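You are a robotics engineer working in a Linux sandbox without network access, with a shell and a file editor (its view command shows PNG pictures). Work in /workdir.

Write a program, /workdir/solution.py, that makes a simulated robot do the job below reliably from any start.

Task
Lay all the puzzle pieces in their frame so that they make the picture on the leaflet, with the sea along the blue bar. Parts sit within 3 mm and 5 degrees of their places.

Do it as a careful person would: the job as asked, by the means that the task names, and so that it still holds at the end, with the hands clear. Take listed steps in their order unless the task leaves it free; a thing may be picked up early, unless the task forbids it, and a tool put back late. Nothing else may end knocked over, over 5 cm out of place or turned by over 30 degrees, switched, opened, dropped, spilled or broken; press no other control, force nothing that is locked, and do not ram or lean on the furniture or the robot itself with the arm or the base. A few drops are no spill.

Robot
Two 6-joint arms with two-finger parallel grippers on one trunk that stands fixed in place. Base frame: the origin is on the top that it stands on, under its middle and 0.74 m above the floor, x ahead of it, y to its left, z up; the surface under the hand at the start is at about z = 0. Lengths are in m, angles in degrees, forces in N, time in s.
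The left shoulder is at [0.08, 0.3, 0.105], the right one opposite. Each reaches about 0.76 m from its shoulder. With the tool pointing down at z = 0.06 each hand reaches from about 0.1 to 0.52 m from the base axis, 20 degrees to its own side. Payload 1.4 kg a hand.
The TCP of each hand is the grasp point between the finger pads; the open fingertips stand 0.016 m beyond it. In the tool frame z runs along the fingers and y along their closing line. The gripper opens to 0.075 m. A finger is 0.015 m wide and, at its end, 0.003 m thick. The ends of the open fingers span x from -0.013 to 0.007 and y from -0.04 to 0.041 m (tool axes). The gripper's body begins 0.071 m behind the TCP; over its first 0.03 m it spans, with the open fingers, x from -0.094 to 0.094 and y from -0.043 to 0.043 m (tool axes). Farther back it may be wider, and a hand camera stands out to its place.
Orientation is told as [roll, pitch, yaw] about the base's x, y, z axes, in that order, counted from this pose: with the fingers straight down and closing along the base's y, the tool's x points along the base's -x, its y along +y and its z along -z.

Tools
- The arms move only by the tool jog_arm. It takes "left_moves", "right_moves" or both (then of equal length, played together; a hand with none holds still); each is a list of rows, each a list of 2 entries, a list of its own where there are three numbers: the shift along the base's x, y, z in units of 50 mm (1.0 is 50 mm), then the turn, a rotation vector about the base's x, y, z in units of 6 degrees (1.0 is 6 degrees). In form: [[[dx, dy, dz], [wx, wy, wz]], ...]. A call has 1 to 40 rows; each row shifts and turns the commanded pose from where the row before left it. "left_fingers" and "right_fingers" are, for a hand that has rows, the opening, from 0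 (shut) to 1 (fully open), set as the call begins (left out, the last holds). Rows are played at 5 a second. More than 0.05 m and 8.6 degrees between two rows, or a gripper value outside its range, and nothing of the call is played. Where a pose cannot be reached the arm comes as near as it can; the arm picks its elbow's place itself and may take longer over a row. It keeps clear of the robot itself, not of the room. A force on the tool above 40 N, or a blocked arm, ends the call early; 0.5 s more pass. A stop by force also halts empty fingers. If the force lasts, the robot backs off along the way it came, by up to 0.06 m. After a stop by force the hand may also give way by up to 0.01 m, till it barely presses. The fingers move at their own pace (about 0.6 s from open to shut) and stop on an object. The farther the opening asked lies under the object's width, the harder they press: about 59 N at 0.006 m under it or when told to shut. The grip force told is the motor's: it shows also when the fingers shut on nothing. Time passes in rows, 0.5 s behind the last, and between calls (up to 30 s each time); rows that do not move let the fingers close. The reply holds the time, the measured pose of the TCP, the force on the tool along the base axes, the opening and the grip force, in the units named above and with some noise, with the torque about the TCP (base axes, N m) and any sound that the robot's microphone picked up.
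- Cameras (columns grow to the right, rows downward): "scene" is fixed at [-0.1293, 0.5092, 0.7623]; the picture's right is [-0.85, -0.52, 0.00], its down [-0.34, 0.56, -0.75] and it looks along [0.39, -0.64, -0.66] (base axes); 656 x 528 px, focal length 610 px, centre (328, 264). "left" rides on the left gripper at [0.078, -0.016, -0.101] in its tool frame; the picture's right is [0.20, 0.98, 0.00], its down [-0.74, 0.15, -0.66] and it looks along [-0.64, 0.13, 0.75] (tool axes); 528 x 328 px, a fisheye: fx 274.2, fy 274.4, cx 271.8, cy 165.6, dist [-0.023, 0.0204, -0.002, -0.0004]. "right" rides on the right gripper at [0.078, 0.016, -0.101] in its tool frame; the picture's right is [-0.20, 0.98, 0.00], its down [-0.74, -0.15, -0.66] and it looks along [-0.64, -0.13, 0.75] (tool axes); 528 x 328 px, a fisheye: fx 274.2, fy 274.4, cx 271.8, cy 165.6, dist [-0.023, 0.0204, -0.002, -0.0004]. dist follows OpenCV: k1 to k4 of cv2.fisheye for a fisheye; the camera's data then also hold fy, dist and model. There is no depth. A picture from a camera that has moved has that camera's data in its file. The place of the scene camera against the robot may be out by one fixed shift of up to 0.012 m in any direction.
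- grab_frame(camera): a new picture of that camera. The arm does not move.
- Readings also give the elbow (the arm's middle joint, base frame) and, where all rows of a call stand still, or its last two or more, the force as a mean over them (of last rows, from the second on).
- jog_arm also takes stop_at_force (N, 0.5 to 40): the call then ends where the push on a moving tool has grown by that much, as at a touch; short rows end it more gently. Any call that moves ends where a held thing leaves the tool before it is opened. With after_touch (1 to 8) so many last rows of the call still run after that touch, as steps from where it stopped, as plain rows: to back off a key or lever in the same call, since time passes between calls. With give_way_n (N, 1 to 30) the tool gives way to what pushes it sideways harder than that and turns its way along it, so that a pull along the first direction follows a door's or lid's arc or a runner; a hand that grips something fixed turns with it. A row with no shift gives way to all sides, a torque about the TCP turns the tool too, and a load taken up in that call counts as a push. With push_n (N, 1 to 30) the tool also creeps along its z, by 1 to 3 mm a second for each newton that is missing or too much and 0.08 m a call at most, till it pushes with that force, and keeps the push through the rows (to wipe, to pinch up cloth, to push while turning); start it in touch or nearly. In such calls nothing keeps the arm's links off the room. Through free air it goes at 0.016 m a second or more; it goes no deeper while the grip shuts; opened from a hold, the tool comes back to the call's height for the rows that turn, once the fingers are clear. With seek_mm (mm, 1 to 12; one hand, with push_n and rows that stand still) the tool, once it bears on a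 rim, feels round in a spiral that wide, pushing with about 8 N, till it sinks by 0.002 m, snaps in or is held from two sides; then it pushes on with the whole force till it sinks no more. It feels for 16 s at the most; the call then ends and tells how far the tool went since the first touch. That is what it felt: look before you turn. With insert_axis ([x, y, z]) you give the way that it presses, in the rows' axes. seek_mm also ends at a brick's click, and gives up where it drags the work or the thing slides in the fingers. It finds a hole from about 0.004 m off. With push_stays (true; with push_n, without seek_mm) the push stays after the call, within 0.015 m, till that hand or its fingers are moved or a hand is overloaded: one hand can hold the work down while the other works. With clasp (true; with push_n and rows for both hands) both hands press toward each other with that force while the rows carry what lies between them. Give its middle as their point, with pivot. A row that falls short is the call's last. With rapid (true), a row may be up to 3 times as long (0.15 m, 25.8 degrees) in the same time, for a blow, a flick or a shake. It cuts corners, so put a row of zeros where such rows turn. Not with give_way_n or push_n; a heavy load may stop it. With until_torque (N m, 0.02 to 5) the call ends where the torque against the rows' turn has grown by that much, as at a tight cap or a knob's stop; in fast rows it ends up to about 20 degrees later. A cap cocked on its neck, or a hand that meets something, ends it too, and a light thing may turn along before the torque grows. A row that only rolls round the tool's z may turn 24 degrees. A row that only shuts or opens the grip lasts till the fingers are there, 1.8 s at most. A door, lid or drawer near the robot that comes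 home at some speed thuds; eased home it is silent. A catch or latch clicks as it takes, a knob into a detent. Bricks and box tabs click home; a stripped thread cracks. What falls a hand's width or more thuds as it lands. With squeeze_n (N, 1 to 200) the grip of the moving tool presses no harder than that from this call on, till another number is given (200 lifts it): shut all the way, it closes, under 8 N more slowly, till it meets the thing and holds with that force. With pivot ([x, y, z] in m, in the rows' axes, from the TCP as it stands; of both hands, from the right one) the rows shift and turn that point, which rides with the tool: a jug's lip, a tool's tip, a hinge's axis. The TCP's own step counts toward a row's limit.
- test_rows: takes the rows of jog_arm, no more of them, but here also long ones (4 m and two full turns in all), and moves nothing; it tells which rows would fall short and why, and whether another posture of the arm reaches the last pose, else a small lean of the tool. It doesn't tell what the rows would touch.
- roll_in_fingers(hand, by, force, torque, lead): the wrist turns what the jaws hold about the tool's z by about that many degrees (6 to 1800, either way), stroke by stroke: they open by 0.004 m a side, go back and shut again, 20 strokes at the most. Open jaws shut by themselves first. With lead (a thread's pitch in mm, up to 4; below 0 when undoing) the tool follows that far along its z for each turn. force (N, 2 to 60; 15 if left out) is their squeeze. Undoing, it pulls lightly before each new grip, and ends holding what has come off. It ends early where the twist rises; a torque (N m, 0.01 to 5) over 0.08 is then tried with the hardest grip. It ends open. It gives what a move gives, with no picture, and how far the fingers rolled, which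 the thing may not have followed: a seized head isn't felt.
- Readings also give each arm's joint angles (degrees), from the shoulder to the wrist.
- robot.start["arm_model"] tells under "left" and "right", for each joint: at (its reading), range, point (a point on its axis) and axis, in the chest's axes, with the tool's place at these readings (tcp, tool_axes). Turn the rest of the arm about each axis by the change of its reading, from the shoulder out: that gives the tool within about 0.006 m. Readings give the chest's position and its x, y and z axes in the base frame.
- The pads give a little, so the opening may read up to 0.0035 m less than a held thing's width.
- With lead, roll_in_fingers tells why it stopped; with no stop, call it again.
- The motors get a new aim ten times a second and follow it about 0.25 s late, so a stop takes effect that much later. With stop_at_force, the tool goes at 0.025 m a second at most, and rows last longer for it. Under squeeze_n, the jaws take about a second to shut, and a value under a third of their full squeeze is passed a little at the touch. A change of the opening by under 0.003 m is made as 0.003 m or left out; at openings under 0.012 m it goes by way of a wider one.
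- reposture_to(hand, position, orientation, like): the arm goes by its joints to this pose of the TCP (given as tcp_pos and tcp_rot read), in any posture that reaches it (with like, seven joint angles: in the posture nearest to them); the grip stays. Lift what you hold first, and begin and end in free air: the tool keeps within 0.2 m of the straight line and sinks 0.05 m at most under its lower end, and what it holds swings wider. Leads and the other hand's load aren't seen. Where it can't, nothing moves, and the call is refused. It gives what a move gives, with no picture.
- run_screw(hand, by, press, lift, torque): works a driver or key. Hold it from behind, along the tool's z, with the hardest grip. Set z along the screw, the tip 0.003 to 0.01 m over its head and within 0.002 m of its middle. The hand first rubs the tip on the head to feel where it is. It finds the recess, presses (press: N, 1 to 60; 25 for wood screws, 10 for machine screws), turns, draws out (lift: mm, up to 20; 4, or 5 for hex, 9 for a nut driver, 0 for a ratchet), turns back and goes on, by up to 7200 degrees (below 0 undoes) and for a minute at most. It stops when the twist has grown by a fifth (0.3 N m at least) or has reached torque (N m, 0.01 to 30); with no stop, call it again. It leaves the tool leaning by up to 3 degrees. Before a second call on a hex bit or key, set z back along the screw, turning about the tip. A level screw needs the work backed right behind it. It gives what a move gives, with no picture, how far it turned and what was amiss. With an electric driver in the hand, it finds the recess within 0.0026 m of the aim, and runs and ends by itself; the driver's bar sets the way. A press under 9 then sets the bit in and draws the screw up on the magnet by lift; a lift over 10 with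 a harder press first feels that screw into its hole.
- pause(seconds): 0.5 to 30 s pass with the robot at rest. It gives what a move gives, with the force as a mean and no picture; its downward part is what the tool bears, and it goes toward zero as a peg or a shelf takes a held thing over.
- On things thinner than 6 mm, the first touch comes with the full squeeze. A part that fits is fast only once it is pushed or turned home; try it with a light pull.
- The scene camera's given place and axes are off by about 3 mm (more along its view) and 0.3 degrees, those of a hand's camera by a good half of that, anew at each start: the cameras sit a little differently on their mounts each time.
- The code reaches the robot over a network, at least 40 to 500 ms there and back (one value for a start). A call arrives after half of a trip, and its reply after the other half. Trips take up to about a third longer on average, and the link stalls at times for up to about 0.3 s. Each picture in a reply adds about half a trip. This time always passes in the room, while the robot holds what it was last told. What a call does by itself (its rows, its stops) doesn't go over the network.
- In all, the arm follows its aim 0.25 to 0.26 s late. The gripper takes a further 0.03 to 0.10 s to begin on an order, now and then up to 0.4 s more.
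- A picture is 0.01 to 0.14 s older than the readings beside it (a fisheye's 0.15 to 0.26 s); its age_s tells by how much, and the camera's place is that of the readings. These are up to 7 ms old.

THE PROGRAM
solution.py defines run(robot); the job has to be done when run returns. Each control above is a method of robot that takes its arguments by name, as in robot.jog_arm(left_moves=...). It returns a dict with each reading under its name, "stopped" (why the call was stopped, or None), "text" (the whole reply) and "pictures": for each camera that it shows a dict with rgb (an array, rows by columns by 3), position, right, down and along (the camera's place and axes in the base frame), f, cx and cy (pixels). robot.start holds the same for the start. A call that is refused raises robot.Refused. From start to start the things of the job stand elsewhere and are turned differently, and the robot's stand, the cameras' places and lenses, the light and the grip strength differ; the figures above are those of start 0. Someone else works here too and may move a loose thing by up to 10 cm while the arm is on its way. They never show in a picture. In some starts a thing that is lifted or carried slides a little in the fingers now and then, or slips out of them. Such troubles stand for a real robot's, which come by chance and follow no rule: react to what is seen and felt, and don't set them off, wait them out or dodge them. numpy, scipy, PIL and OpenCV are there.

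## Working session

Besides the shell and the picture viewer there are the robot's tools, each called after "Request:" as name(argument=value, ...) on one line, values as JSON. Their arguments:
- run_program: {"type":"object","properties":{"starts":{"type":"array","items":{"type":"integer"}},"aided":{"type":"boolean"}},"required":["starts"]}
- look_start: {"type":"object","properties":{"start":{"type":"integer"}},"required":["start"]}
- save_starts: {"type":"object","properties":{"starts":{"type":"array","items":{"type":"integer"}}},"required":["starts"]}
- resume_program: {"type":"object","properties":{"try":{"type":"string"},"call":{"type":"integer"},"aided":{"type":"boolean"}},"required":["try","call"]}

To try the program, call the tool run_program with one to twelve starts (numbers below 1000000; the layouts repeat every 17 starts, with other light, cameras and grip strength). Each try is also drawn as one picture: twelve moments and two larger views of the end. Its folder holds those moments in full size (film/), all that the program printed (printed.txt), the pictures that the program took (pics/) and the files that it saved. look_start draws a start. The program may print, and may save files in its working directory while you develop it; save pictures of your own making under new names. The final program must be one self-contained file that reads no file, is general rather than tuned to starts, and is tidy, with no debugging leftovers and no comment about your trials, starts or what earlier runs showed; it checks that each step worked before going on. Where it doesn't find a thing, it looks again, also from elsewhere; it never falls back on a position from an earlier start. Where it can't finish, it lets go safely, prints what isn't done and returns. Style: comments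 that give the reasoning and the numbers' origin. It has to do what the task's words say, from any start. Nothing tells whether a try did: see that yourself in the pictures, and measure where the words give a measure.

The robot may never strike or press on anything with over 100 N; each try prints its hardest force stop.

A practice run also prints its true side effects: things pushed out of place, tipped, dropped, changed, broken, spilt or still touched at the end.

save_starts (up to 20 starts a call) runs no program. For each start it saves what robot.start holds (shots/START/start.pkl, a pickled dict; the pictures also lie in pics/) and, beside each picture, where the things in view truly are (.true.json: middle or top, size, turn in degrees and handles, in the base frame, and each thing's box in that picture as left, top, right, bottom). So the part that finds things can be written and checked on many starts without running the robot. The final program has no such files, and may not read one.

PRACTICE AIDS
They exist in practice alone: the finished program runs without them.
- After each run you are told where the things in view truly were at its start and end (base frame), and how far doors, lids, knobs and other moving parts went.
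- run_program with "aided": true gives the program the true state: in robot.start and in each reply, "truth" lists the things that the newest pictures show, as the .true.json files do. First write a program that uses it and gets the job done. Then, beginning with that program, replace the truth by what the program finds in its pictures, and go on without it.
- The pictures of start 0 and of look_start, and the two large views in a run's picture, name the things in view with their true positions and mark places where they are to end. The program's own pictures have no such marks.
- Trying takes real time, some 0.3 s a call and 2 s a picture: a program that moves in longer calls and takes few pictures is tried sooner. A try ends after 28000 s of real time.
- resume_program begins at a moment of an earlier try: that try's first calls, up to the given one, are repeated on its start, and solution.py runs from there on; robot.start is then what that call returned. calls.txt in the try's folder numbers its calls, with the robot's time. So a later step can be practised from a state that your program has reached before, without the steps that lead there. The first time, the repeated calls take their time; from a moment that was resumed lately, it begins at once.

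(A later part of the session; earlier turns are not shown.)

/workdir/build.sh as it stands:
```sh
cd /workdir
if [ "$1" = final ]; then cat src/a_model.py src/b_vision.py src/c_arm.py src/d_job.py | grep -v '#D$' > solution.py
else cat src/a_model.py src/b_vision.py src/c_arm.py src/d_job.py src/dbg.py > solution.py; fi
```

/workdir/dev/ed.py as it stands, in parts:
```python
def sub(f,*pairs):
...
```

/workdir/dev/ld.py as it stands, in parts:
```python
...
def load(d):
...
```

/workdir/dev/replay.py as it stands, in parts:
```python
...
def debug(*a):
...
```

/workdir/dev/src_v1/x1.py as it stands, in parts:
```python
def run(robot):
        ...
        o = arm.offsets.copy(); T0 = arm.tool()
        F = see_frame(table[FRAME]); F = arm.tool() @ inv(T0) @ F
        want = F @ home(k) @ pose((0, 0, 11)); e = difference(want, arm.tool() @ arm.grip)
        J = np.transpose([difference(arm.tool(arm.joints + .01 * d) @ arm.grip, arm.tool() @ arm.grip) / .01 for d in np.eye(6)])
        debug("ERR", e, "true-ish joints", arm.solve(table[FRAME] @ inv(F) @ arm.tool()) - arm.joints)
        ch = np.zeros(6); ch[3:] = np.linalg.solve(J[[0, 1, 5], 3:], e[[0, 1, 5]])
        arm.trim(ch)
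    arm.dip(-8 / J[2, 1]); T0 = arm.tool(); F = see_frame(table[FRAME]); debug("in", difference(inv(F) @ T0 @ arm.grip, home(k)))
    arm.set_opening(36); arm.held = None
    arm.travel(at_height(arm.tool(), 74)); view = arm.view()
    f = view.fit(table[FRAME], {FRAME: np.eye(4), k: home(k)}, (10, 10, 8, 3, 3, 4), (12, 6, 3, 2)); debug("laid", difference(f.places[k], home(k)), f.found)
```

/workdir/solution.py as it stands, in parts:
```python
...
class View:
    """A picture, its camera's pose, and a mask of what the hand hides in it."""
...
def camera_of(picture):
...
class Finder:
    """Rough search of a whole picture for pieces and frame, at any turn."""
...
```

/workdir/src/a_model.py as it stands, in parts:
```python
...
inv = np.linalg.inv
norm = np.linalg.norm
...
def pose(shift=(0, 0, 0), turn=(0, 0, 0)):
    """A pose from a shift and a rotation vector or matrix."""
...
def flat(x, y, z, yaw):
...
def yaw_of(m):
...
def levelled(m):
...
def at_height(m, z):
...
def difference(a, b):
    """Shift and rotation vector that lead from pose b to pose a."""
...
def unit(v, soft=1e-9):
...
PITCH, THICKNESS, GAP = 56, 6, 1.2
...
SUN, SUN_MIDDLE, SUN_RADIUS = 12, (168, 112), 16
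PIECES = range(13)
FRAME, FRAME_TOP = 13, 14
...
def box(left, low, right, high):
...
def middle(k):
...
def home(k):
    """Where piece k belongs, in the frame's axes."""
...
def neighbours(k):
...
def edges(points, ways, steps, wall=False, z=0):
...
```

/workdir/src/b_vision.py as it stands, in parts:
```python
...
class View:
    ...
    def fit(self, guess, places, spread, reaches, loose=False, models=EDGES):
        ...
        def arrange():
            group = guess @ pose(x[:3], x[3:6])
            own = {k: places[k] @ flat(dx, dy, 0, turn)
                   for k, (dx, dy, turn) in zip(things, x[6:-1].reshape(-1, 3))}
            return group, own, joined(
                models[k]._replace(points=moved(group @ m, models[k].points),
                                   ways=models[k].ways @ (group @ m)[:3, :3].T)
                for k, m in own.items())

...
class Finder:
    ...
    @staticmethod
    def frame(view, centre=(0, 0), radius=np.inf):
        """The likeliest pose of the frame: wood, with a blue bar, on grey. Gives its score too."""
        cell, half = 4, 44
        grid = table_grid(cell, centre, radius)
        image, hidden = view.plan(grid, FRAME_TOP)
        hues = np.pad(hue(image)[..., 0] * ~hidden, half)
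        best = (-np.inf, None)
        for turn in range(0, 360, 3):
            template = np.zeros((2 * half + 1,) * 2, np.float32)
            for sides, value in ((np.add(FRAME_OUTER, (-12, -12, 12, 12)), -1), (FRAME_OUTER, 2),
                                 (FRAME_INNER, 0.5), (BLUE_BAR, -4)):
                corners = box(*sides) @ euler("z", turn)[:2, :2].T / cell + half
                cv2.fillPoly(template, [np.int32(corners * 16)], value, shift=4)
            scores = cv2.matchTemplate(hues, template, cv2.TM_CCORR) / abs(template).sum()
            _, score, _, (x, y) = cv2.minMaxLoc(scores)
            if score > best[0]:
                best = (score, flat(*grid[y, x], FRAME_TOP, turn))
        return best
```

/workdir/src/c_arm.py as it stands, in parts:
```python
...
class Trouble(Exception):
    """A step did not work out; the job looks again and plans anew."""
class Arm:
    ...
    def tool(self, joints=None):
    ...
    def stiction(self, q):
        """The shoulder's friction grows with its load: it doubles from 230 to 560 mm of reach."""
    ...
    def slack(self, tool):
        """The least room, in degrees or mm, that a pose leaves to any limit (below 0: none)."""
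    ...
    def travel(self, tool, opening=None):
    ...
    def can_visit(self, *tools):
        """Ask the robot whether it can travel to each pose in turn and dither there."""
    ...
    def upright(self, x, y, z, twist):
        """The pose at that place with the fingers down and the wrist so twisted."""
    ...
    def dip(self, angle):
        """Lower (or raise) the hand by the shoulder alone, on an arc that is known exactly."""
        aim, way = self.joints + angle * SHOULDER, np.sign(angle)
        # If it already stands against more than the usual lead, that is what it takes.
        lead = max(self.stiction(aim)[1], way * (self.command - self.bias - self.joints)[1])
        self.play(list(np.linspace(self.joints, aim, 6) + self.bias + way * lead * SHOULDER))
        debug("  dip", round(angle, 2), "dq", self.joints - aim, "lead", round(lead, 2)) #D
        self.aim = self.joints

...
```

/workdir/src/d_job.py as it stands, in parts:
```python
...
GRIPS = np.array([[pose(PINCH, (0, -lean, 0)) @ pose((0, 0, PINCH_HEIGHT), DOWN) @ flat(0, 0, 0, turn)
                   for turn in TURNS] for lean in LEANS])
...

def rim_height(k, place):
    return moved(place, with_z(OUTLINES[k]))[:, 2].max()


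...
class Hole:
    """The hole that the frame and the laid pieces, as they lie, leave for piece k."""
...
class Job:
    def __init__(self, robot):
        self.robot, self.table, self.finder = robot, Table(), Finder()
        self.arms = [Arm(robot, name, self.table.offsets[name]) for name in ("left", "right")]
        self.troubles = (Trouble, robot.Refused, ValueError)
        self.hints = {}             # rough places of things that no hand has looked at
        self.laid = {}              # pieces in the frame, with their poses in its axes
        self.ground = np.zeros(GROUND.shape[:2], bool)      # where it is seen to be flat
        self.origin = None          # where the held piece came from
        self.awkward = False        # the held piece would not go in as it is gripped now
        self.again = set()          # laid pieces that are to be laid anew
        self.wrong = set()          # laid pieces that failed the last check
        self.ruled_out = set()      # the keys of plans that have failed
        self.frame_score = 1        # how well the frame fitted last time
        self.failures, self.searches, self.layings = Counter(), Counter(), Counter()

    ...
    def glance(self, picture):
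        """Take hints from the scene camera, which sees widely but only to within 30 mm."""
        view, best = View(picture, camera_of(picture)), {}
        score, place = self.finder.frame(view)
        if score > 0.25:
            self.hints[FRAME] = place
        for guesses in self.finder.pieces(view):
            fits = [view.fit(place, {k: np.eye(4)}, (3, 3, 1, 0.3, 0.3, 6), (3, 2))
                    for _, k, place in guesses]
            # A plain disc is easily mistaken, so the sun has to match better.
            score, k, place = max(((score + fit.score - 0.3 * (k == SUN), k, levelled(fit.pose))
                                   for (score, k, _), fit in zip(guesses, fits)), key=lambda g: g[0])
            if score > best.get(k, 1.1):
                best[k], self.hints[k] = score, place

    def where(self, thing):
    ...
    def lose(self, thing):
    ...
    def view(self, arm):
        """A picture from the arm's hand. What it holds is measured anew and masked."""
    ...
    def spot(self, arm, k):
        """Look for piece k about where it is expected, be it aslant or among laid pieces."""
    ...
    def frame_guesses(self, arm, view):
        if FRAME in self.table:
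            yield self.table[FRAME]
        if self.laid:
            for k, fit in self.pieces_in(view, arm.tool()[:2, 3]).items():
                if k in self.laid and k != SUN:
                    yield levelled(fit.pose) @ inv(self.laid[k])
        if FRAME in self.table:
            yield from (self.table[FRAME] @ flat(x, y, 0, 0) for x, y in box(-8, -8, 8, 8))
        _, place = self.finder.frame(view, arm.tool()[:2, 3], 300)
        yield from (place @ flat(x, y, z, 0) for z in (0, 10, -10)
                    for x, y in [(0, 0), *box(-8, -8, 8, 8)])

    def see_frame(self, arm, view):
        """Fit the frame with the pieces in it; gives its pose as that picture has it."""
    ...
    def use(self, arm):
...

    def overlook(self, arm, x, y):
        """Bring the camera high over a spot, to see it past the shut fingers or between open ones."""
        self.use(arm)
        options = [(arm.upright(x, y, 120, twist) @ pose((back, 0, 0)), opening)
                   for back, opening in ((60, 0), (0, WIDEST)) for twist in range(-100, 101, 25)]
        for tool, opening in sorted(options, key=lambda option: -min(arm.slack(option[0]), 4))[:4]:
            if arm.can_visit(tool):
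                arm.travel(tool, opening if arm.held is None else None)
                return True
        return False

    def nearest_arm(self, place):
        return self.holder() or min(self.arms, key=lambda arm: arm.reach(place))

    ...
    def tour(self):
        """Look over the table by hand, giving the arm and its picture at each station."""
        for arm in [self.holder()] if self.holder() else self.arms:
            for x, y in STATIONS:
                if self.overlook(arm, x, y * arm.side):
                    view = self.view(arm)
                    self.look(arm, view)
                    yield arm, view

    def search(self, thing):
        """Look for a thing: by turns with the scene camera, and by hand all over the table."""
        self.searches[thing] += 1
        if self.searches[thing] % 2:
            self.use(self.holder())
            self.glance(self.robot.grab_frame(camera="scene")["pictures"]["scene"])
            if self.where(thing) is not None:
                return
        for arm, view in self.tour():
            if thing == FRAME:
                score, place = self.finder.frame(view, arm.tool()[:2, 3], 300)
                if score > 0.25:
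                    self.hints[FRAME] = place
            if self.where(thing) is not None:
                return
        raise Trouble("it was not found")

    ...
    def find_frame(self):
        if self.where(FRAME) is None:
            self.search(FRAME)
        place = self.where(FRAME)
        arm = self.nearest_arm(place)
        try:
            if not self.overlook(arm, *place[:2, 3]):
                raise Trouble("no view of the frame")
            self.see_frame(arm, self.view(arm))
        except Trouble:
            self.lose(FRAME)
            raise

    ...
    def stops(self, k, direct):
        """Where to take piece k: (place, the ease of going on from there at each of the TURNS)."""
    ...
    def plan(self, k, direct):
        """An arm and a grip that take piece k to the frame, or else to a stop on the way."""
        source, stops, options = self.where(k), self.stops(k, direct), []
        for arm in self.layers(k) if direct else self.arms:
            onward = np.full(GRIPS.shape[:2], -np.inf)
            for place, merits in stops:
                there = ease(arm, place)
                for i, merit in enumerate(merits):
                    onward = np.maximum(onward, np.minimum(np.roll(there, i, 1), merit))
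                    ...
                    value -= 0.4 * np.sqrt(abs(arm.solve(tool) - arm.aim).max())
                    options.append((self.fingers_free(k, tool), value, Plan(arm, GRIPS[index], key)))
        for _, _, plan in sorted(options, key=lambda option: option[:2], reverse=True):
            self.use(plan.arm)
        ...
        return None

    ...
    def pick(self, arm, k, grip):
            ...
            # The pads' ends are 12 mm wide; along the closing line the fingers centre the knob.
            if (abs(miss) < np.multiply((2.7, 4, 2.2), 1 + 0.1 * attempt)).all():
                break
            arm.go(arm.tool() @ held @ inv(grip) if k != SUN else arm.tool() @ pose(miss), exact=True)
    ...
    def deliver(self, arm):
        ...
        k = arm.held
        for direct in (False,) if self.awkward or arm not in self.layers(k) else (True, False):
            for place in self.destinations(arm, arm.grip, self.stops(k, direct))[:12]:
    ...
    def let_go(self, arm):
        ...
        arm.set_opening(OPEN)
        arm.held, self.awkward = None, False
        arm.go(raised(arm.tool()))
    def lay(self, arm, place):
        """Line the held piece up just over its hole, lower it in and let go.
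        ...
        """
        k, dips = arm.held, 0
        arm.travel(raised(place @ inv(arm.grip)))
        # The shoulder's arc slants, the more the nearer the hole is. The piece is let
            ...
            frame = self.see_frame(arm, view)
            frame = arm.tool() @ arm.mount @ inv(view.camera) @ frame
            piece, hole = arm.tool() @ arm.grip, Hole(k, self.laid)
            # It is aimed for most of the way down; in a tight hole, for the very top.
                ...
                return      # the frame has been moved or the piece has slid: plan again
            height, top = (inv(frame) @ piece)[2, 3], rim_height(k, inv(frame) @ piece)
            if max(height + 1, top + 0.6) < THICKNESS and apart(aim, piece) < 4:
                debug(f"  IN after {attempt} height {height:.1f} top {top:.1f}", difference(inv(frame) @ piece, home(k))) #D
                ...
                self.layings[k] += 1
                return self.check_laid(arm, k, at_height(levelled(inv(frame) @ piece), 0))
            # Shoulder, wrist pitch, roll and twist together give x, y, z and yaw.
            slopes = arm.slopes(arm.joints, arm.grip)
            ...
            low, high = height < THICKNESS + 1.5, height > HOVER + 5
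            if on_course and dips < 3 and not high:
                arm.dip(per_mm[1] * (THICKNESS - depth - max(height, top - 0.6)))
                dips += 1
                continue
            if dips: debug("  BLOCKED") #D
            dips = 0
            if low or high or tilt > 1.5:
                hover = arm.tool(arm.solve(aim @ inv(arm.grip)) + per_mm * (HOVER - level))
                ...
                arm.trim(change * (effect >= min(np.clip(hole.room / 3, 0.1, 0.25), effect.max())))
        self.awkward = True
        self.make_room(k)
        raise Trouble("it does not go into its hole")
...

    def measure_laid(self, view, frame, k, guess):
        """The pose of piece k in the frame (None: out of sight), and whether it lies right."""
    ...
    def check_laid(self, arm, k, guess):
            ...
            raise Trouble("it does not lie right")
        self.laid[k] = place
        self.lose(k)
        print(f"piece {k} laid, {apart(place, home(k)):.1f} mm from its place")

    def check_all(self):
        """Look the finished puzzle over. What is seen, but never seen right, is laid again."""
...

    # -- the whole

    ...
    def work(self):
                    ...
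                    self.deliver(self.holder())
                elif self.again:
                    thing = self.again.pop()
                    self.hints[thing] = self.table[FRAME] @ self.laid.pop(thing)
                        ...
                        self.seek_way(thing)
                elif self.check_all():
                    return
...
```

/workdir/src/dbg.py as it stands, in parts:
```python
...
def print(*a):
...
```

View /workdir/dev/a.png

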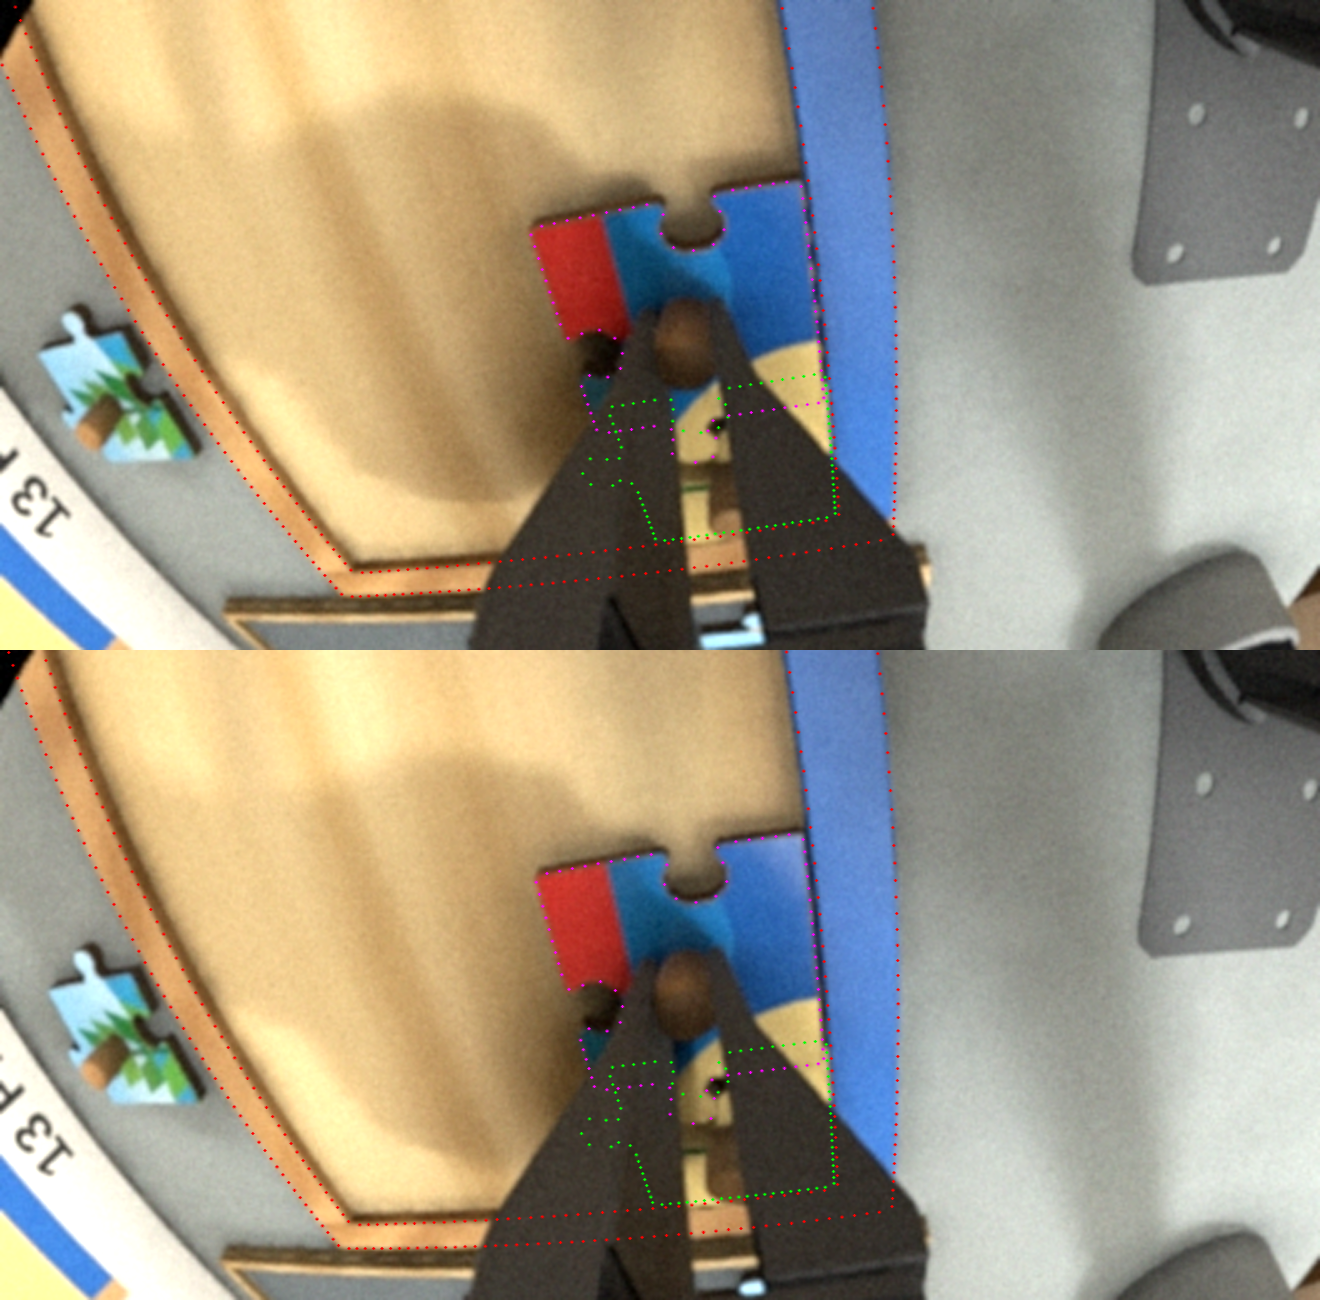

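```bash
cd /workdir && cp -r src /tmp/src_013 && cat dev/ed.py && python - <<'E'
import sys
sys.path.insert(0,'/workdir/dev'); from ed import sub
sub('b_vision.py',
"own = {k: places[k] @ flat(dx, dy, 0, turn)","own = {k: pose((dx, dy, 0)) @ places[k] @ flat(0, 0, 0, turn)",
'''    def frame(view, centre=(0, 0), radius=np.inf):
        """The likeliest pose of the frame: wood, with a blue bar, on grey. Gives its score too."""
''','''    def frames(view, centre=(0, 0), radius=np.inf):
        """Up to three likely poses of the frame, best first: wood, with a blue bar, on grey."""
''',
'''        best = (-np.inf, None)
        for turn in range(0, 360, 3):''','''        scores, guesses = [], []
        for turn in range(0, 360, 3):''',
'''            scores = cv2.matchTemplate(hues, template, cv2.TM_CCORR) / abs(template).sum()
            _, score, _, (x, y) = cv2.minMaxLoc(scores)
            if score > best[0]:
                best = (score, flat(*grid[y, x], FRAME_TOP, turn))
        return best
''','''            scores.append(cv2.matchTemplate(hues, template, cv2.TM_CCORR) / abs(template).sum())
        best, turns = np.max(scores, 0), 3 * np.argmax(scores, 0)
        while len(guesses) < 3 and best.max() > 0.25:
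            at = np.unravel_index(best.argmax(), best.shape)
            place = flat(*grid[at], FRAME_TOP, turns[at])
            # The leaflet has these colours too, but not these edges.
            fit = view.fit(place, {FRAME: np.eye(4)}, (6, 6, 6, 2, 2, 3), (10, 6, 3, 2))
            guesses.append((best[at] + fit.score, place))
            debug("  frame?", place[:2, 3], turns[at], np.array([best[at], fit.score, fit.seen[FRAME]])) #D
            best[norm(grid - grid[at], axis=2) < 60] = 0
        return [place for _, place in sorted(guesses, key=lambda guess: -guess[0])]
''')
sub('d_job.py',
'''        score, place = self.finder.frame(view)
        if score > 0.25:
            self.hints[FRAME] = place
        for guesses''','''        for place in self.finder.frames(view)[:1]:
            self.hints[FRAME] = place
        for guesses''',
'''        _, place = self.finder.frame(view, arm.tool()[:2, 3], 300)
        yield from (place @ flat(x, y, z, 0) for z in (0, 10, -10)
                    for x, y in [(0, 0), *box(-8, -8, 8, 8)])
''','''        for place in self.finder.frames(view, arm.tool()[:2, 3], 300):
            yield from (place @ flat(x, y, z, 0) for z in (0, 10, -10)
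                        for x, y in [(0, 0), *box(-8, -8, 8, 8)])
''',
'''                score, place = self.finder.frame(view, arm.tool()[:2, 3], 300)
                if score > 0.25:
                    self.hints[FRAME] = place
''','''                for place in self.finder.frames(view, arm.tool()[:2, 3], 300)[:1]:
                    self.hints[FRAME] = place
''')
E
bash build.sh; ls shots | wc -l; ls runs | wc -l; ls runs/013_start102; ls shots/0 shots/0/pics; python -c "
import json;d=json.load(open('/workdir/shots/0/pics/000_scene.true.json'));print(str(d)[:900])"
```

```text
def sub(f,*pairs):
    f='/workdir/src/'+f;s=open(f).read()
    for a,b in zip(pairs[::2],pairs[1::2]):
        if isinstance(a,tuple):
            assert s.count(a[0])==1,(s.count(a[0]),a[0]);i=s.index(a[0]);j=s.index(a[1],i);s=s[:i]+b+s[j:]
        else:
            assert s.count(a)==1,(s.count(a),a);s=s.replace(a,b)
    open(f,'w').write(s)
17
37
calls.txt
debug.txt
film
film.png
lay.pkl
log.pkl
pics
printed.txt
solution.py
shots/0:
pics
start.pkl

shots/0/pics:
000_left.json
000_left.png
000_left.true.json
000_right.json
000_right.png
000_right.true.json
000_scene.json
000_scene.png
000_scene.true.json
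{'time_s': 0.0, 'things': [{'name': 'puzzle frame', 'centre': [0.266, -0.25, 0.007], 'size': [0.254, 0.201, 0.014], 'yaw': -90.0, 'tilt': 0, 'foot_top_z': [0.0, 0.014], 'box': [273, 209, 432, 326]}, {'name': 'puzzle piece', 'centre': [0.208, 0.139, 0.018], 'size': [0.055, 0.068, 0.024], 'yaw': -1.0, 'tilt': 0, 'foot_top_z': [0.006, 0.03], 'box': [235, 401, 288, 448]}, {'name': 'puzzle piece', 'centre': [0.337, -0.542, 0.018], 'size': [0.068, 0.055, 0.024], 'yaw': -133.0, 'tilt': 0, 'foot_top_z': [0.006, 0.03], 'box': [376, 167, 410, 186]}, {'name': 'puzzle piece', 'centre': [0.213, 0.034, 0.018], 'size': [0.067, 0.067, 0.024], 'yaw': 175.0, 'tilt': 0, 'foot_top_z': [0.006, 0.03], 'box': [272, 360, 322, 402]}, {'name': 'puzzle piece', 'centre': [0.355, -0.644, 0.018], 'size': [0.067, 0.055, 0.024], 'yaw': 99.0, 'tilt': 0, 'foot_top_z': [0.006, 0.03], 'box': [388, 146, 418, 165]}, {'name':
```

```bash
cd /workdir && cat > dev/fr.py <<'E'
import sys,pickle,numpy as np,cv2,glob,json,os
os.environ['OMP_NUM_THREADS']='1'
sys.path.insert(0,'/workdir')
import solution as S
from solution import *
out=[]
S.debug=lambda *a: out.append(a)
items=[(f,int(f.split('/')[1]),pickle.load(open(f,'rb'))) for f in sorted(glob.glob('shots/*/start.pkl'))]
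items+=[(f,int(f.split('start')[1].split('/')[0]),pickle.load(open(f,'rb'))[2]) for f in sorted(glob.glob('runs/013*/log.pkl'))]
for f,n,st in items:
    t=json.load(open(f'shots/{n%17}/pics/000_scene.true.json'))['things'][0]['centre']
    p=st['pictures']['scene']; v=View(p,camera_of(p)); out.clear()
    pl=Finder.frames(v)
    print(n,(pl[0][:2,3]-np.array(t[:2])*1000) if pl else None,[ (tuple(int(q) for q in o[1]),int(o[2]),np.round(o[3][:2],2).tolist()) for o in out])
E
python dev/fr.py
```

```text
0 [10. -2.] [((276, -252), 270, [0.55, 0.91]), ((276, -312), 270, [0.36, 0.45]), ((276, -192), 270, [0.35, 0.47])]
1 [ 4. -2.] [((320, 148), 270, [0.36, 0.66]), ((160, -732), 270, [0.31, 0.17]), ((156, -672), 270, [0.31, 0.18])]
10 [-8.  0.] [((308, -200), 270, [0.57, 0.92]), ((308, -260), 270, [0.37, 0.58]), ((308, -140), 270, [0.35, 0.45])]
11 [28.  0.] [((344, -100), 270, [0.56, 0.91]), ((344, -176), 270, [0.39, 0.49]), ((344, -40), 270, [0.34, 0.47])]
12 [ 0. -6.] [((320, -212), 270, [0.42, 0.71]), ((320, -152), 270, [0.32, 0.5]), ((368, -116), 180, [0.3, 0.16])]
13 [8. 2.] [((324, 252), 270, [0.55, 0.92]), ((508, 280), 90, [0.35, 0.47]), ((324, 312), 270, [0.35, 0.53])]
14 [-4.  2.] [((312, 152), 270, [0.35, 0.64]), ((364, 184), 90, [0.28, 0.25]), ((312, 220), 270, [0.27, 0.35])]
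15 [-4. 12.] [((312, -188), 270, [0.51, 0.92]), ((496, -208), 90, [0.38, 0.46]), ((312, -128), 270, [0.33, 0.45])]
16 [-4.  0.] [((312, -200), 270, [0.59, 0.92]), ((312, -136), 270, [0.34, 0.45]), ((312, -260), 270, [0.34, 0.47])]
2 [8. 6.] [((324, 256), 270, [0.57, 0.92]), ((324, 316), 270, [0.36, 0.57]), ((508, 296), 90, [0.35, 0.44])]
3 [-2. -8.] [((264, 192), 270, [0.47, 0.77]), ((444, 228), 90, [0.39, 0.48]), ((496, 320), 60, [0.34, 0.13])]
4 [-2. 10.] [((264, -240), 270, [0.54, 0.93]), ((432, -264), 90, [0.36, 0.33]), ((264, -180), 270, [0.33, 0.43])]
5 [-8.  4.] [((308, -196), 270, [0.54, 0.92]), ((488, -236), 90, [0.37, 0.41]), ((308, -256), 270, [0.34, 0.45])]
6 [-2.  8.] [((264, 208), 270, [0.54, 0.92]), ((264, 268), 270, [0.36, 0.48]), ((264, 148), 270, [0.35, 0.49])]
7 [0. 2.] [((316, 252), 270, [0.54, 0.91]), ((488, 276), 90, [0.35, 0.46]), ((316, 312), 270, [0.34, 0.53])]
8 [ 8. -4.] [((324, -204), 270, [0.53, 0.92]), ((324, -264), 270, [0.35, 0.46]), ((324, -144), 270, [0.35, 0.45])]
9 [6. 0.] [((272, 200), 270, [0.43, 0.8]), ((272, 260), 270, [0.34, 0.49]), ((272, 140), 270, [0.3, 0.44])]
102 [2. 6.] [((268, -244), 270, [0.55, 0.92]), ((268, -304), 270, [0.36, 0.47]), ((268, -184), 270, [0.35, 0.47])]
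106 [-2. 10.] [((264, -240), 270, [0.54, 0.92]), ((440, -268), 90, [0.35, 0.43]), ((264, -300), 270, [0.34, 0.49])]
109 [-8. -2.] [((308, 248), 270, [0.53, 0.92]), ((496, 272), 90, [0.38, 0.47]), ((308, 308), 270, [0.34, 0.52])]
110 [ 0. -4.] [((316, -204), 270, [0.34, 0.71]), ((316, -144), 270, [0.28, 0.4]), ((488, -180), 90, [0.26, 0.21])]
111 [6. 4.] [((272, 204), 270, [0.41, 0.74]), ((320, 128), 0, [0.27, 0.23]), ((260, 112), 261, [0.25, 0.15])]
112 [0. 4.] [((316, -196), 270, [0.56, 0.91]), ((496, -232), 90, [0.38, 0.45]), ((316, -256), 270, [0.38, 0.56])]
115 [  4. -10.] [((320, 240), 270, [0.52, 0.9]), ((504, 260), 90, [0.41, 0.47]), ((368, 320), 180, [0.34, 0.16])]
117 [ 4. -4.] [((320, -204), 270, [0.54, 0.91]), ((320, -144), 270, [0.34, 0.46]), ((320, -264), 270, [0.33, 0.51])]
118 [12. -8.] [((328, -208), 270, [0.55, 0.92]), ((508, -240), 90, [0.37, 0.46]), ((328, -268), 270, [0.35, 0.47])]
120 [-248. -882.] [((68, -732), 270, [0.4, 0.31]), ((136, -728), 102, [0.37, 0.24]), ((68, -792), 270, [0.34, 0.27])]
121 [-8. 14.] [((308, 264), 270, [0.54, 0.92]), ((492, 308), 90, [0.41, 0.43]), ((308, 324), 270, [0.37, 0.55])]
122 [ 10. -12.] [((276, 188), 270, [0.55, 0.92]), ((276, 248), 270, [0.35, 0.5]), ((276, 128), 270, [0.33, 0.5])]
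```

```bash
cd /workdir && python - <<'E'
import sys
sys.path.insert(0,'/workdir/dev'); from ed import sub
sub('b_vision.py',"Up to three likely","Up to four likely","len(guesses) < 3 and best.max()","len(guesses) < 4 and best.max()","axis=2) < 60] = 0","axis=2) < 130] = 0")
E
bash build.sh; python dev/fr.py | cut -c1-200 | tail -13; python - <<'E'
import glob,collections
c=collections.Counter()
for f in glob.glob('/workdir/runs/01[13]_*/debug.txt'):
    seq=None
    for l in open(f):
        if '] LAY' in l: seq='';k=l.split()[3]
        elif seq is None: continue
        elif '  dip ' in l and ' dip -' not in l: seq+='d'
        elif 'BLOCKED' in l: seq+='B'
        elif '  IN after' in l: c[seq+' IN']+=1; seq=None
        elif l.startswith('piece') or 'REPLAN' in l: c[seq+' '+l[l.find(':'):][:30].strip()]+=1; seq=None
for k,v in c.most_common(): print(v,k)
E
```

```text
9 [6. 0.] [((272, 200), 270, [0.43, 0.8]), ((460, 168), 90, [0.3, 0.46]), ((8, -732), 270, [0.29, 0.39]), ((132, -520), 270, [0.26, 0.27])]
102 [2. 6.] [((268, -244), 270, [0.55, 0.92]), ((456, -268), 90, [0.32, 0.5])]
106 [-2. 10.] [((264, -240), 270, [0.54, 0.92]), ((440, -268), 90, [0.35, 0.43]), ((508, -380), 114, [0.25, 0.06])]
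109 [-8. -2.] [((308, 248), 270, [0.53, 0.92]), ((496, 272), 90, [0.38, 0.47])]
110 [ 0. -4.] [((316, -204), 270, [0.34, 0.71]), ((488, -180), 90, [0.26, 0.21]), ((360, -80), 186, [0.25, 0.11]), ((488, 608), 126, [0.25, 0.1])]
111 [6. 4.] [((272, 204), 270, [0.41, 0.74])]
112 [0. 4.] [((316, -196), 270, [0.56, 0.91]), ((496, -232), 90, [0.38, 0.45])]
115 [  4. -10.] [((320, 240), 270, [0.52, 0.9]), ((504, 260), 90, [0.41, 0.47])]
117 [ 4. -4.] [((320, -204), 270, [0.54, 0.91]), ((512, -224), 90, [0.26, 0.43])]
118 [12. -8.] [((328, -208), 270, [0.55, 0.92]), ((508, -240), 90, [0.37, 0.46])]
120 [  4. -18.] [((68, -732), 270, [0.4, 0.31]), ((320, 132), 270, [0.32, 0.68]), ((100, -604), 102, [0.3, 0.18]), ((316, -612), 282, [0.29, 0.16])]
121 [-8. 14.] [((308, 264), 270, [0.54, 0.92]), ((492, 308), 90, [0.41, 0.43]), ((124, 268), 90, [0.28, 0.36]), ((532, 176), 114, [0.27, 0.08])]
122 [ 10. -12.] [((276, 188), 270, [0.55, 0.92])]
143 d IN
23 dd IN
1 dBdBdBdd : it does not go into its hole
1 dBdBddBdddBdd : it does not go into its hole
1  : the right arm stopped in row
1 dddBdddBdddBd : it does not go into its hole
1 dBddBdBdB : it does not go into its hole
1  : it does not go into its hole
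1 dddB : it does not go into its hole
1 dddBdBdd IN
1 dddBdddBd : it does not go into its hole
1 ddBd IN
1 dddBd IN
1 ddBdddBdddBd : it does not go into its hole
1 ddBddBddBd IN
1 dddBdddBd IN
1 dBdBdddBd IN
1 dddBdddBdd IN
```

```bash
cd /workdir && cat > dev/an5.py <<'E'
import glob,pickle,numpy as np,sys
sys.path.insert(0,'/workdir'); import solution as S
np.set_printoptions(precision=2,suppress=True,linewidth=200)
for f in sorted(glob.glob('runs/01[13]_*/lay.pkl')):
    L=pickle.load(open(f,'rb'));had=False
    for i,x in enumerate(L):
        if x['kind']=='BLOCKED' or (had and x['kind'] in('IN','laid')):
            had=x['kind']!='laid'
            k=x['k'];p=x['piece'];v=S.unit((p[:3,3]-x['cam'][:3,3])[:2])
            j=i
            while L[j].get('dips'): j-=1
            d=S.difference(p,S.home(k));d0=S.difference(L[j]['piece'],S.home(k))
            h=S.Hole(k,{a:b for a,b in x['laid'].items() if a!=k})
            dg=S.difference(np.linalg.inv(x['tool'])@p,np.linalg.inv(L[j]['tool'])@L[j]['piece'])[3:5] if 'tool' in x else 0
            print(f[9:17],x['n'],x['kind'][:2],k,'view',v,'d',d,'top %.1f'%S.rim_height(k,p),'best',S.difference(h.best,S.home(k))[[0,1,5]],'room %.2f'%h.room,'dgrip',dg)
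E
python dev/an5.py
```

```text
start102 62 BL 1 view [-0.98  0.18] d [-2.03  1.26  7.55 -0.66  2.79 -0.56] top 9.5 best [0.05 0.02 0.04] room 0.98 dgrip [-0.81 -3.46]
start102 70 BL 1 view [-0.98  0.22] d [-0.68  1.08  6.56  0.6   5.32 -0.6 ] top 10.4 best [0.05 0.02 0.04] room 0.98 dgrip [-0.49 -4.77]
start102 77 BL 1 view [-0.97  0.24] d [-1.1   0.82  6.66  0.26  5.65 -1.66] top 10.7 best [0.05 0.02 0.04] room 0.98 dgrip [-0.58 -5.32]
start102 120 BL 1 view [-1.   -0.01] d [-0.29  0.97  5.71 -0.52  3.17 -0.09] top 7.9 best [0.05 0.02 0.04] room 0.98 dgrip [ 0.79 -3.06]
start102 129 BL 1 view [-1.    0.02] d [-0.86  1.03  5.61 -0.69  3.64  0.2 ] top 8.1 best [0.05 0.02 0.04] room 0.98 dgrip [-0.2  -3.26]
start102 142 BL 1 view [-1.    0.05] d [-0.44  0.97  5.83 -0.38  2.51 -0.17] top 7.6 best [0.05 0.02 0.04] room 0.98 dgrip [ 0.3  -3.13]
start102 155 BL 1 view [-1.    0.07] d [ 0.18  1.48  5.75 -0.53  1.94  0.23] top 7.1 best [0.05 0.02 0.04] room 0.98 dgrip [ 0.24 -3.07]
start102 196 IN 2 view [-0.75  0.66] d [ 0.17 -0.77  3.67 -0.03 -0.43 -0.11] top 3.9 best [-0.  0. -0.] room 1.34 dgrip [ 0.09 -0.23]
start102 199 la 2 view [-0.76  0.66] d [-0.18 -0.42  0.    0.    0.    0.09] top 0.0 best [-0.  0. -0.] room 1.34 dgrip 0
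start106 291 BL 10 view [-0.98  0.17] d [0.86 0.01 5.31 0.41 2.39 1.23] top 7.0 best [ 0.47 -0.41  1.02] room 0.46 dgrip [ 0.58 -2.33]
start106 302 BL 10 view [-0.99  0.16] d [ 0.33  0.45  5.57 -0.57  2.53  0.79] top 7.4 best [ 0.35 -0.28  0.68] room 0.68 dgrip [ 0.42 -2.35]
start106 313 BL 10 view [-0.99  0.16] d [ 0.23  0.72  4.34 -1.12  5.07  0.49] top 8.0 best [ 0.24 -0.15  0.45] room 0.82 dgrip [ 0.11 -5.03]
start106 351 IN 10 view [-1.    0.02] d [ 0.62 -0.61  3.8   0.4   0.06  0.34] top 4.0 best [ 0.32 -0.37  0.65] room 0.72 dgrip [0.58 0.11]
start106 354 la 10 view [-1.    0.03] d [ 1.15 -0.62  0.    0.    0.    0.02] top 0.0 best [ 0.51 -0.27  0.32] room 0.66 dgrip 0
start110 122 BL 3 view [-0.88  0.47] d [ 0.73  0.72  5.79 -1.15  1.29 -0.14] top 7.0 best [0.42 0.09 0.07] room 0.56 dgrip [-0.39 -2.06]
start110 135 BL 3 view [-0.86  0.52] d [ 0.51  1.95  8.86 -2.34 -1.36 -0.14] top 10.6 best [0.42 0.09 0.07] room 0.56 dgrip [-0.29 -0.33]
start110 147 BL 3 view [-0.85  0.52] d [ 0.55  1.69  8.82 -2.34 -0.1   0.09] top 10.0 best [0.42 0.09 0.07] room 0.56 dgrip [-0.76 -0.37]
start110 188 BL 3 view [-0.98 -0.2 ] d [ 0.02  0.9   5.97  1.39  1.76 -0.27] top 7.5 best [0.42 0.09 0.07] room 0.56 dgrip [ 1.36 -0.06]
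start110 201 BL 3 view [-0.97 -0.23] d [ 0.28  1.12  6.29 -0.34  2.17 -0.7 ] top 7.8 best [0.42 0.09 0.07] room 0.56 dgrip [ 1.5  -2.06]
start110 208 BL 3 view [-0.98 -0.21] d [-0.78  0.95  6.89  0.36  1.32 -0.11] top 7.8 best [0.42 0.09 0.07] room 0.56 dgrip [ 0.65 -1.23]
start110 217 BL 3 view [-0.98 -0.18] d [ 0.05  0.63  5.65  1.81  2.32 -1.34] top 7.6 best [0.42 0.09 0.07] room 0.56 dgrip [ 2.24 -3.19]
start110 356 BL 2 view [-0.16  0.99] d [ 1.49  0.56  6.1  -2.05  0.26 -0.11] top 7.2 best [1.32 0.97 0.06] room -0.33 dgrip [-0.51  0.13]
start110 386 IN 1 view [-1.  0.] d [ 0.28 -0.16  2.72 -1.24  2.16  0.65] top 4.3 best [0.33 0.03 0.16] room 0.84 dgrip [-0.38 -2.58]
start110 389 la 1 view [-1.   -0.01] d [ 0.9  -0.22  0.    0.    0.    0.6 ] top 0.0 best [0.17 0.05 0.1 ] room 1.01 dgrip 0
start112 104 BL 3 view [-0.5   0.87] d [-0.02  0.02  4.58  2.87  3.37 -0.54] top 7.6 best [ 0.  0. -0.] room 0.82 dgrip [-1.17 -4.  ]
start112 111 IN 3 view [-0.46  0.89] d [ 0.15 -0.91  4.66 -0.54  0.07 -0.1 ] top 4.9 best [ 0.  0. -0.] room 0.89 dgrip [-0.23  0.11]
start112 114 la 3 view [-0.46  0.89] d [ 0.08 -0.01  0.    0.    0.   -0.07] top 0.0 best [ 0.  0. -0.] room 1.05 dgrip 0
start112 164 BL 5 view [-0.86 -0.51] d [ 0.98 -0.4   4.7  -1.45  0.05 -0.22] top 5.7 best [ 0.26 -0.05 -0.08] room 0.57 dgrip [-0.46 -0.96]
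start112 171 IN 5 view [-0.87 -0.5 ] d [ 0.54 -0.98  3.3  -0.64 -0.07 -0.24] top 3.7 best [ 0.27 -0.05 -0.1 ] room 0.56 dgrip [ 0.17 -0.12]
start112 174 la 5 view [-0.86 -0.52] d [ 0.74 -0.71  0.    0.    0.   -0.11] top 0.0 best [ 0.14 -0.15  0.02] room 0.85 dgrip 0
start115 280 BL 1 view [0.62 0.79] d [-0.   -0.46  4.69  0.56  1.01  0.21] top 5.5 best [ 0.19 -0.71  0.2 ] room 0.11 dgrip [-1.27 -0.38]
start115 291 BL 1 view [0.64 0.77] d [-0.27 -1.62  5.49 -1.73  0.41  0.06] top 6.5 best [-0.02 -0.67  0.09] room 0.28 dgrip [0.86 1.46]
start115 310 BL 1 view [0.59 0.81] d [-0.4   0.3   5.07  2.13  0.95  0.5 ] top 6.5 best [-0.08 -0.66  0.07] room 0.35 dgrip [-2.07 -1.13]
start115 317 IN 1 view [0.63 0.78] d [-0.43 -0.55  3.7  -1.21  0.79  0.24] top 4.7 best [-0.15 -0.65  0.05] room 0.40 dgrip [-1.43  0.34]
start115 320 la 1 view [0.63 0.77] d [-0.33 -0.23  0.    0.    0.    0.19] top 0.0 best [-0.12 -0.14  0.01] room 0.77 dgrip 0
start117 57 BL 1 view [-0.92  0.4 ] d [ 0.48  0.23  4.12  0.02  5.28 -0.01] top 7.9 best [0.41 0.06 0.08] room 0.83 dgrip [-0.49 -5.6 ]
start117 66 BL 1 view [-0.88  0.47] d [-0.11  0.46  4.44  0.07  4.02  0.02] top 7.3 best [0.41 0.06 0.08] room 0.83 dgrip [-0.72 -4.02]
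start117 73 BL 1 view [-0.84  0.54] d [ 0.14  0.51  4.94  0.58  2.64 -0.23] top 6.9 best [0.41 0.06 0.08] room 0.83 dgrip [-0.33 -2.22]
start117 78 IN 1 view [-0.83  0.56] d [ 0.93  0.11  4.45 -0.04  0.48  0.11] top 4.8 best [0.41 0.06 0.08] room 0.83 dgrip [-0.09 -0.03]
start117 81 la 1 view [-0.84  0.54] d [0.56 0.41 0.   0.   0.   0.16] top 0.0 best [ 0.23  0.05 -0.02] room 0.90 dgrip 0
start117 223 BL 7 view [-0.72  0.69] d [ 0.28  0.28  6.19 -0.7   0.32  0.12] top 6.7 best [ 0.32 -0.07  0.2 ] room 0.53 dgrip [-0.07 -0.13]
start117 236 BL 7 view [-0.71  0.7 ] d [ 0.31  0.4   5.91 -0.03  0.92  0.11] top 6.4 best [ 0.32 -0.08  0.2 ] room 0.54 dgrip [-0.31 -1.08]
start117 243 IN 7 view [-0.7   0.72] d [ 0.52 -0.72  2.73  0.24 -0.2   0.11] top 2.9 best [ 0.32 -0.1   0.2 ] room 0.54 dgrip [ 0.45 -0.15]
start117 246 la 7 view [-0.7   0.71] d [ 0.57 -0.48  0.    0.    0.   -0.16] top 0.0 best [ 0.16 -0.07  0.16] room 0.69 dgrip 0
start118 145 BL 3 view [0.55 0.83] d [-0.19  1.    6.07 -0.54  1.07  0.27] top 6.9 best [-0.  0.  0.] room 1.02 dgrip [-1.25  0.6 ]
start118 154 BL 3 view [0.57 0.82] d [-0.09  1.5   6.32 -0.95  0.14  0.11] top 6.8 best [-0.01  0.    0.  ] room 1.03 dgrip [-0.27  0.36]
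start118 167 IN 3 view [0.58 0.81] d [ 0.09 -0.6   3.4  -1.44 -0.28  0.26] top 4.2 best [-0.  0.  0.] room 1.13 dgrip [-0.09  0.05]
start118 170 la 3 view [0.58 0.82] d [0.7  0.09 0.   0.   0.   0.66] top 0.0 best [-0.  0.  0.] room 1.05 dgrip 0
start121 115 BL 3 view [-0.09  1.  ] d [-1.13 -0.06  5.07 -1.78 -0.09 -0.27] top 6.0 best [-0.6   0.1  -0.26] room 0.73 dgrip [1.42 2.04]
start121 140 BL 3 view [-0.17  0.99] d [-0.91  0.21  5.62 -1.16 -2.11 -0.35] top 7.2 best [-0.56  0.11 -0.27] room 0.77 dgrip [3.28 0.31]
start121 147 IN 3 view [-0.28  0.96] d [-1.49  0.03  2.6  -1.26  1.41 -0.21] top 3.9 best [-0.65  0.11 -0.35] room 0.72 dgrip [0.82 1.55]
start121 150 la 3 view [-0.24  0.97] d [-1.37  0.62  0.    0.    0.    0.25] top 0.0 best [-0.64  0.11 -0.36] room 0.74 dgrip 0
start122 243 BL 0 view [0.63 0.78] d [-0.81 -1.22  5.   -0.72  0.56 -0.11] top 5.6 best [-0.35 -0.81  0.11] room 0.25 dgrip [0.3  0.09]
start122 258 BL 0 view [0.61 0.79] d [-0.23 -1.27  4.99 -0.91  0.37  0.25] top 5.6 best [-0.35 -0.81  0.11] room 0.25 dgrip [0.29 0.16]
start122 310 IN 4 view [1.   0.02] d [-0.4  -1.09  4.53 -0.84  0.03 -0.41] top 4.9 best [-0.22 -0.6  -0.16] room 0.51 dgrip [ 0.25 -0.08]
start122 313 la 4 view [ 1. -0.] d [-0.38 -1.47  0.    0.    0.   -0.09] top 0.0 best [-0.08 -0.55 -0.06] room 0.66 dgrip 0
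```

```bash
cd /workdir && python - <<'E'
import sys
sys.path.insert(0,'/workdir/dev'); from ed import sub
sub('c_arm.py',
'''        # If it already stands against more than the usual lead, that is what it takes.
        lead = max(self.stiction(aim)[1], way * (self.command - self.bias - self.joints)[1])''',
'''        # If it already stands against more than the usual lead, it takes nearly that much.
        lead = max(self.stiction(aim)[1], way * (self.command - self.bias - self.joints)[1] - 0.2)''')
sub('d_job.py',
'''def rim_height(k, place):''','''def hidden_side(grip):
    """The side of a held piece that the fingers hide from the camera, in the piece's axes."""
    return -unit(grip[0, :2])


def rim_height(k, place):''',
'''        self.awkward = False        # the held piece would not go in as it is gripped now
''','''        self.misfit = None          # the piece that has just failed to go in
        self.bad_sides = {k: [] for k in PIECES}    # the hidden sides when that happened
''',
("    def overlook(self, arm, x, y):","    def nearest_arm"),
'''    def overlook(self, arm, x, y, wide=False):
        """Bring the camera high over a spot.

        A piece shows best right under the TCP; the middle of all that the camera
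        sees lies 60 mm farther on, behind the shut fingertips.
        """
        self.use(arm)
        tools = [arm.upright(x, y, 120, twist) @ pose((back, 0, 0))
                 for back in ((60, 25, 0) if wide else (0, 25, 60)) for twist in range(-100, 101, 25)]
        for tool in sorted(tools, key=lambda tool: -min(arm.slack(tool), 4))[:4]:
            if arm.can_visit(tool):
                arm.travel(tool, opening=0)
                return True
        return False

''',
"self.overlook(arm, x, y * arm.side):","self.overlook(arm, x, y * arm.side, wide=True):",
"if not self.overlook(arm, *place[:2, 3]):","if not self.overlook(arm, *place[:2, 3], wide=True):",
'''        source, stops, options = self.where(k), self.stops(k, direct), []
''','''        source, stops, options = self.where(k), self.stops(k, direct), []
        # A joint behind the fingers cannot be measured, and a view that failed would fail again.
        sides = [unit(middle(j) - middle(k)) for j in neighbours(k) if j in self.laid]
        sides = np.reshape(sides + self.bad_sides[k] if direct else [], (-1, 2))
''',
'''                    options.append((self.fingers_free''','''                    value -= 8 * (np.maximum(sides @ hidden_side(GRIPS[index]), 0) ** 2).sum()
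                    options.append((self.fingers_free''',
'''            if (abs(miss) < np.multiply((2.7, 4, 2.2), 1 + 0.1 * attempt)).all():
                break''','''            near = (abs(miss) < np.multiply((2.7, 4, 2.2), 1 + 0.1 * attempt)).all()
            # They straddle the sun's small disc, and if low they would squeeze it away.
            if near and (k != SUN or miss[2] > -1.3):
                break''',
"if self.awkward or arm not in","if k == self.misfit or arm not in",
"arm.held, self.awkward = None, False","arm.held = None",
'''        k, dips = arm.held, 0
''','''        k, dips, snags, dodge, grip = arm.held, 0, 0, np.zeros(3), arm.grip
''',
"@ inv(view.camera) @ frame\n","@ inv(view.camera) @ frame @ pose(dodge)\n",
'''            height, top = (inv(frame) @ piece)[2, 3], rim_height(k, inv(frame) @ piece)
''','''            in_frame = inv(frame) @ piece
            height, top = in_frame[2, 3], rim_height(k, in_frame)
''',
'''                return self.check_laid(arm, k, at_height(levelled(inv(frame) @ piece), 0))
''','''                return self.check_laid(arm, k, flat(*in_frame[:2, 3], 0, yaw_of(in_frame) * (k != SUN)))
            if snags == 3 or attempt > 3 and hole.room < 0:
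                break
''',
'''            if on_course and dips < 3 and not high:
                arm.dip(per_mm[1] * (THICKNESS - depth - max(height, top - 0.6)))
                dips += 1
                continue
            if dips: debug("  BLOCKED") #D
            dips = 0
''','''            if on_course and dips < 2 and not high:
                dips, grip = dips + 1, grip if dips else arm.grip
                arm.dip(per_mm[1] * (THICKNESS - depth - max(height, top - 0.6)))
                continue
            if dips:
                # It has snagged, and tipped up in the fingers on that side: keep away from there.
                dodge[:2] += 0.8 * unit((inv(grip) @ arm.grip)[:2, 2], np.radians(1))
                dips, snags = 0, snags + 1
                debug("  BLOCKED", dodge) #D
''',
("        self.awkward = True\n","    def measure_laid"),
'''        self.misfit = k
        self.bad_sides[k].append(hidden_side(arm.grip))
        raise Trouble("it does not go into its hole")

    def make_room(self):
        """Check the misfit's neighbours; if its hole is tight, lay the one most to blame again."""
        k, self.misfit = self.misfit, None
        around = [j for j in neighbours(k) if j in self.laid]
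        if around and self.check(around) and Hole(k, self.laid).room < 0.5:
            self.again.add(max(around, key=lambda j: Hole(k, {**self.laid, j: home(j)}).room))

''',
'''        self.laid[k] = place
        self.lose(k)
''','''        self.laid[k] = place
        self.wrong.discard(k)
        self.lose(k)
''',
("    def check_all(self):","    # -- the whole"),
'''    def check(self, pieces):
        """Look laid pieces over. What is seen, but never seen right, is to be laid again."""
        arm, seen, right = self.nearest_arm(self.table[FRAME]), set(), set()
        for aim in sorted(pieces, key=lambda k: norm(home(k)[:2, 3])):      # the middle shows most
            if aim not in right and self.overlook(arm, *(self.table[FRAME] @ home(aim))[:2, 3]):
                view = self.view(arm)
                frame = self.see_frame(arm, view)
                for k in set(pieces) - right:
                    place, is_right = self.measure_laid(view, frame, k, self.laid[k])
                    if place is not None:
                        (right if is_right else seen).add(k)
        self.wrong = (self.wrong | seen) - right
        self.again = {k for k in seen - right if self.layings[k] < 4}
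        debug("  CHECK: not right", self.again, "unseen", set(pieces) - right - seen) #D
        return not self.again

''',
'''                elif self.again:
''','''                elif self.misfit is not None:
                    self.make_room()
                elif self.again:
''',
"elif self.check_all():","elif self.check(PIECES):")
E
grep -n WIDEST src/[a-d]_*.py; bash build.sh; python dev/fake.py 16 2>&1 | tail -30 | cut -c1-200
```

```text
src/c_arm.py:24:WIDEST = 75         # the gripper's full opening
src/c_arm.py:133:        fingers = {} if opening is None else {self.name + "_fingers": opening / WIDEST}
 mount left [-0.57  1.33 -0.83  0.11  0.01 -0.11] {'hand': np.float64(0.7808219178082192)}
 mount right [ 1.01 -0.55 -1.88 -0.09 -0.    0.08] {'hand': np.float64(0.773972602739726)}
the puzzle is laid
real 70 cpu 90 calls 308 clock 495.99999999998715
[np.float64(0.4), np.float64(0.8), np.float64(1.1), np.float64(1.1), np.float64(0.6), np.float64(0.8), np.float64(1.3), np.float64(0.9), np.float64(0.4), np.float64(0.8), np.float64(0.7), np.float64(1
```

```bash
cd /workdir && python - <<'E'
import sys
sys.path.insert(0,'/workdir/dev'); from ed import sub
sub('d_job.py',
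"arm.travel(tool, opening=0)","arm.travel(tool, opening=0 if arm.held is None else None)",
'''                dodge[:2] += 0.8 * unit((inv(grip) @ arm.grip)[:2, 2], np.radians(1))
''','''                downhill = (in_frame - inv(frame) @ arm.tool() @ grip)[:2, 2]
                dodge[:2] += 0.8 * unit(downhill, soft=np.radians(1))
''')
E
bash build.sh; python dev/fake.py 4 2>&1 | tail -30 | cut -c1-200
```

```text
 mount left [-1.28 -2.31  0.44  0.15  0.03 -0.11] {'hand': np.float64(0.8356164383561644)}
 mount right [-3.34 -0.24  0.7  -0.11 -0.    0.08] {'hand': np.float64(0.8493150684931506)}
the puzzle is laid
real 61 cpu 81 calls 282 clock 457.9999999999886
[np.float64(0.5), np.float64(1.0), np.float64(1.8), np.float64(2.1), np.float64(0.3), np.float64(0.9), np.float64(2.0), np.float64(2.1), np.float64(0.5), np.float64(0.7), np.float64(1.9), np.float64(1
```

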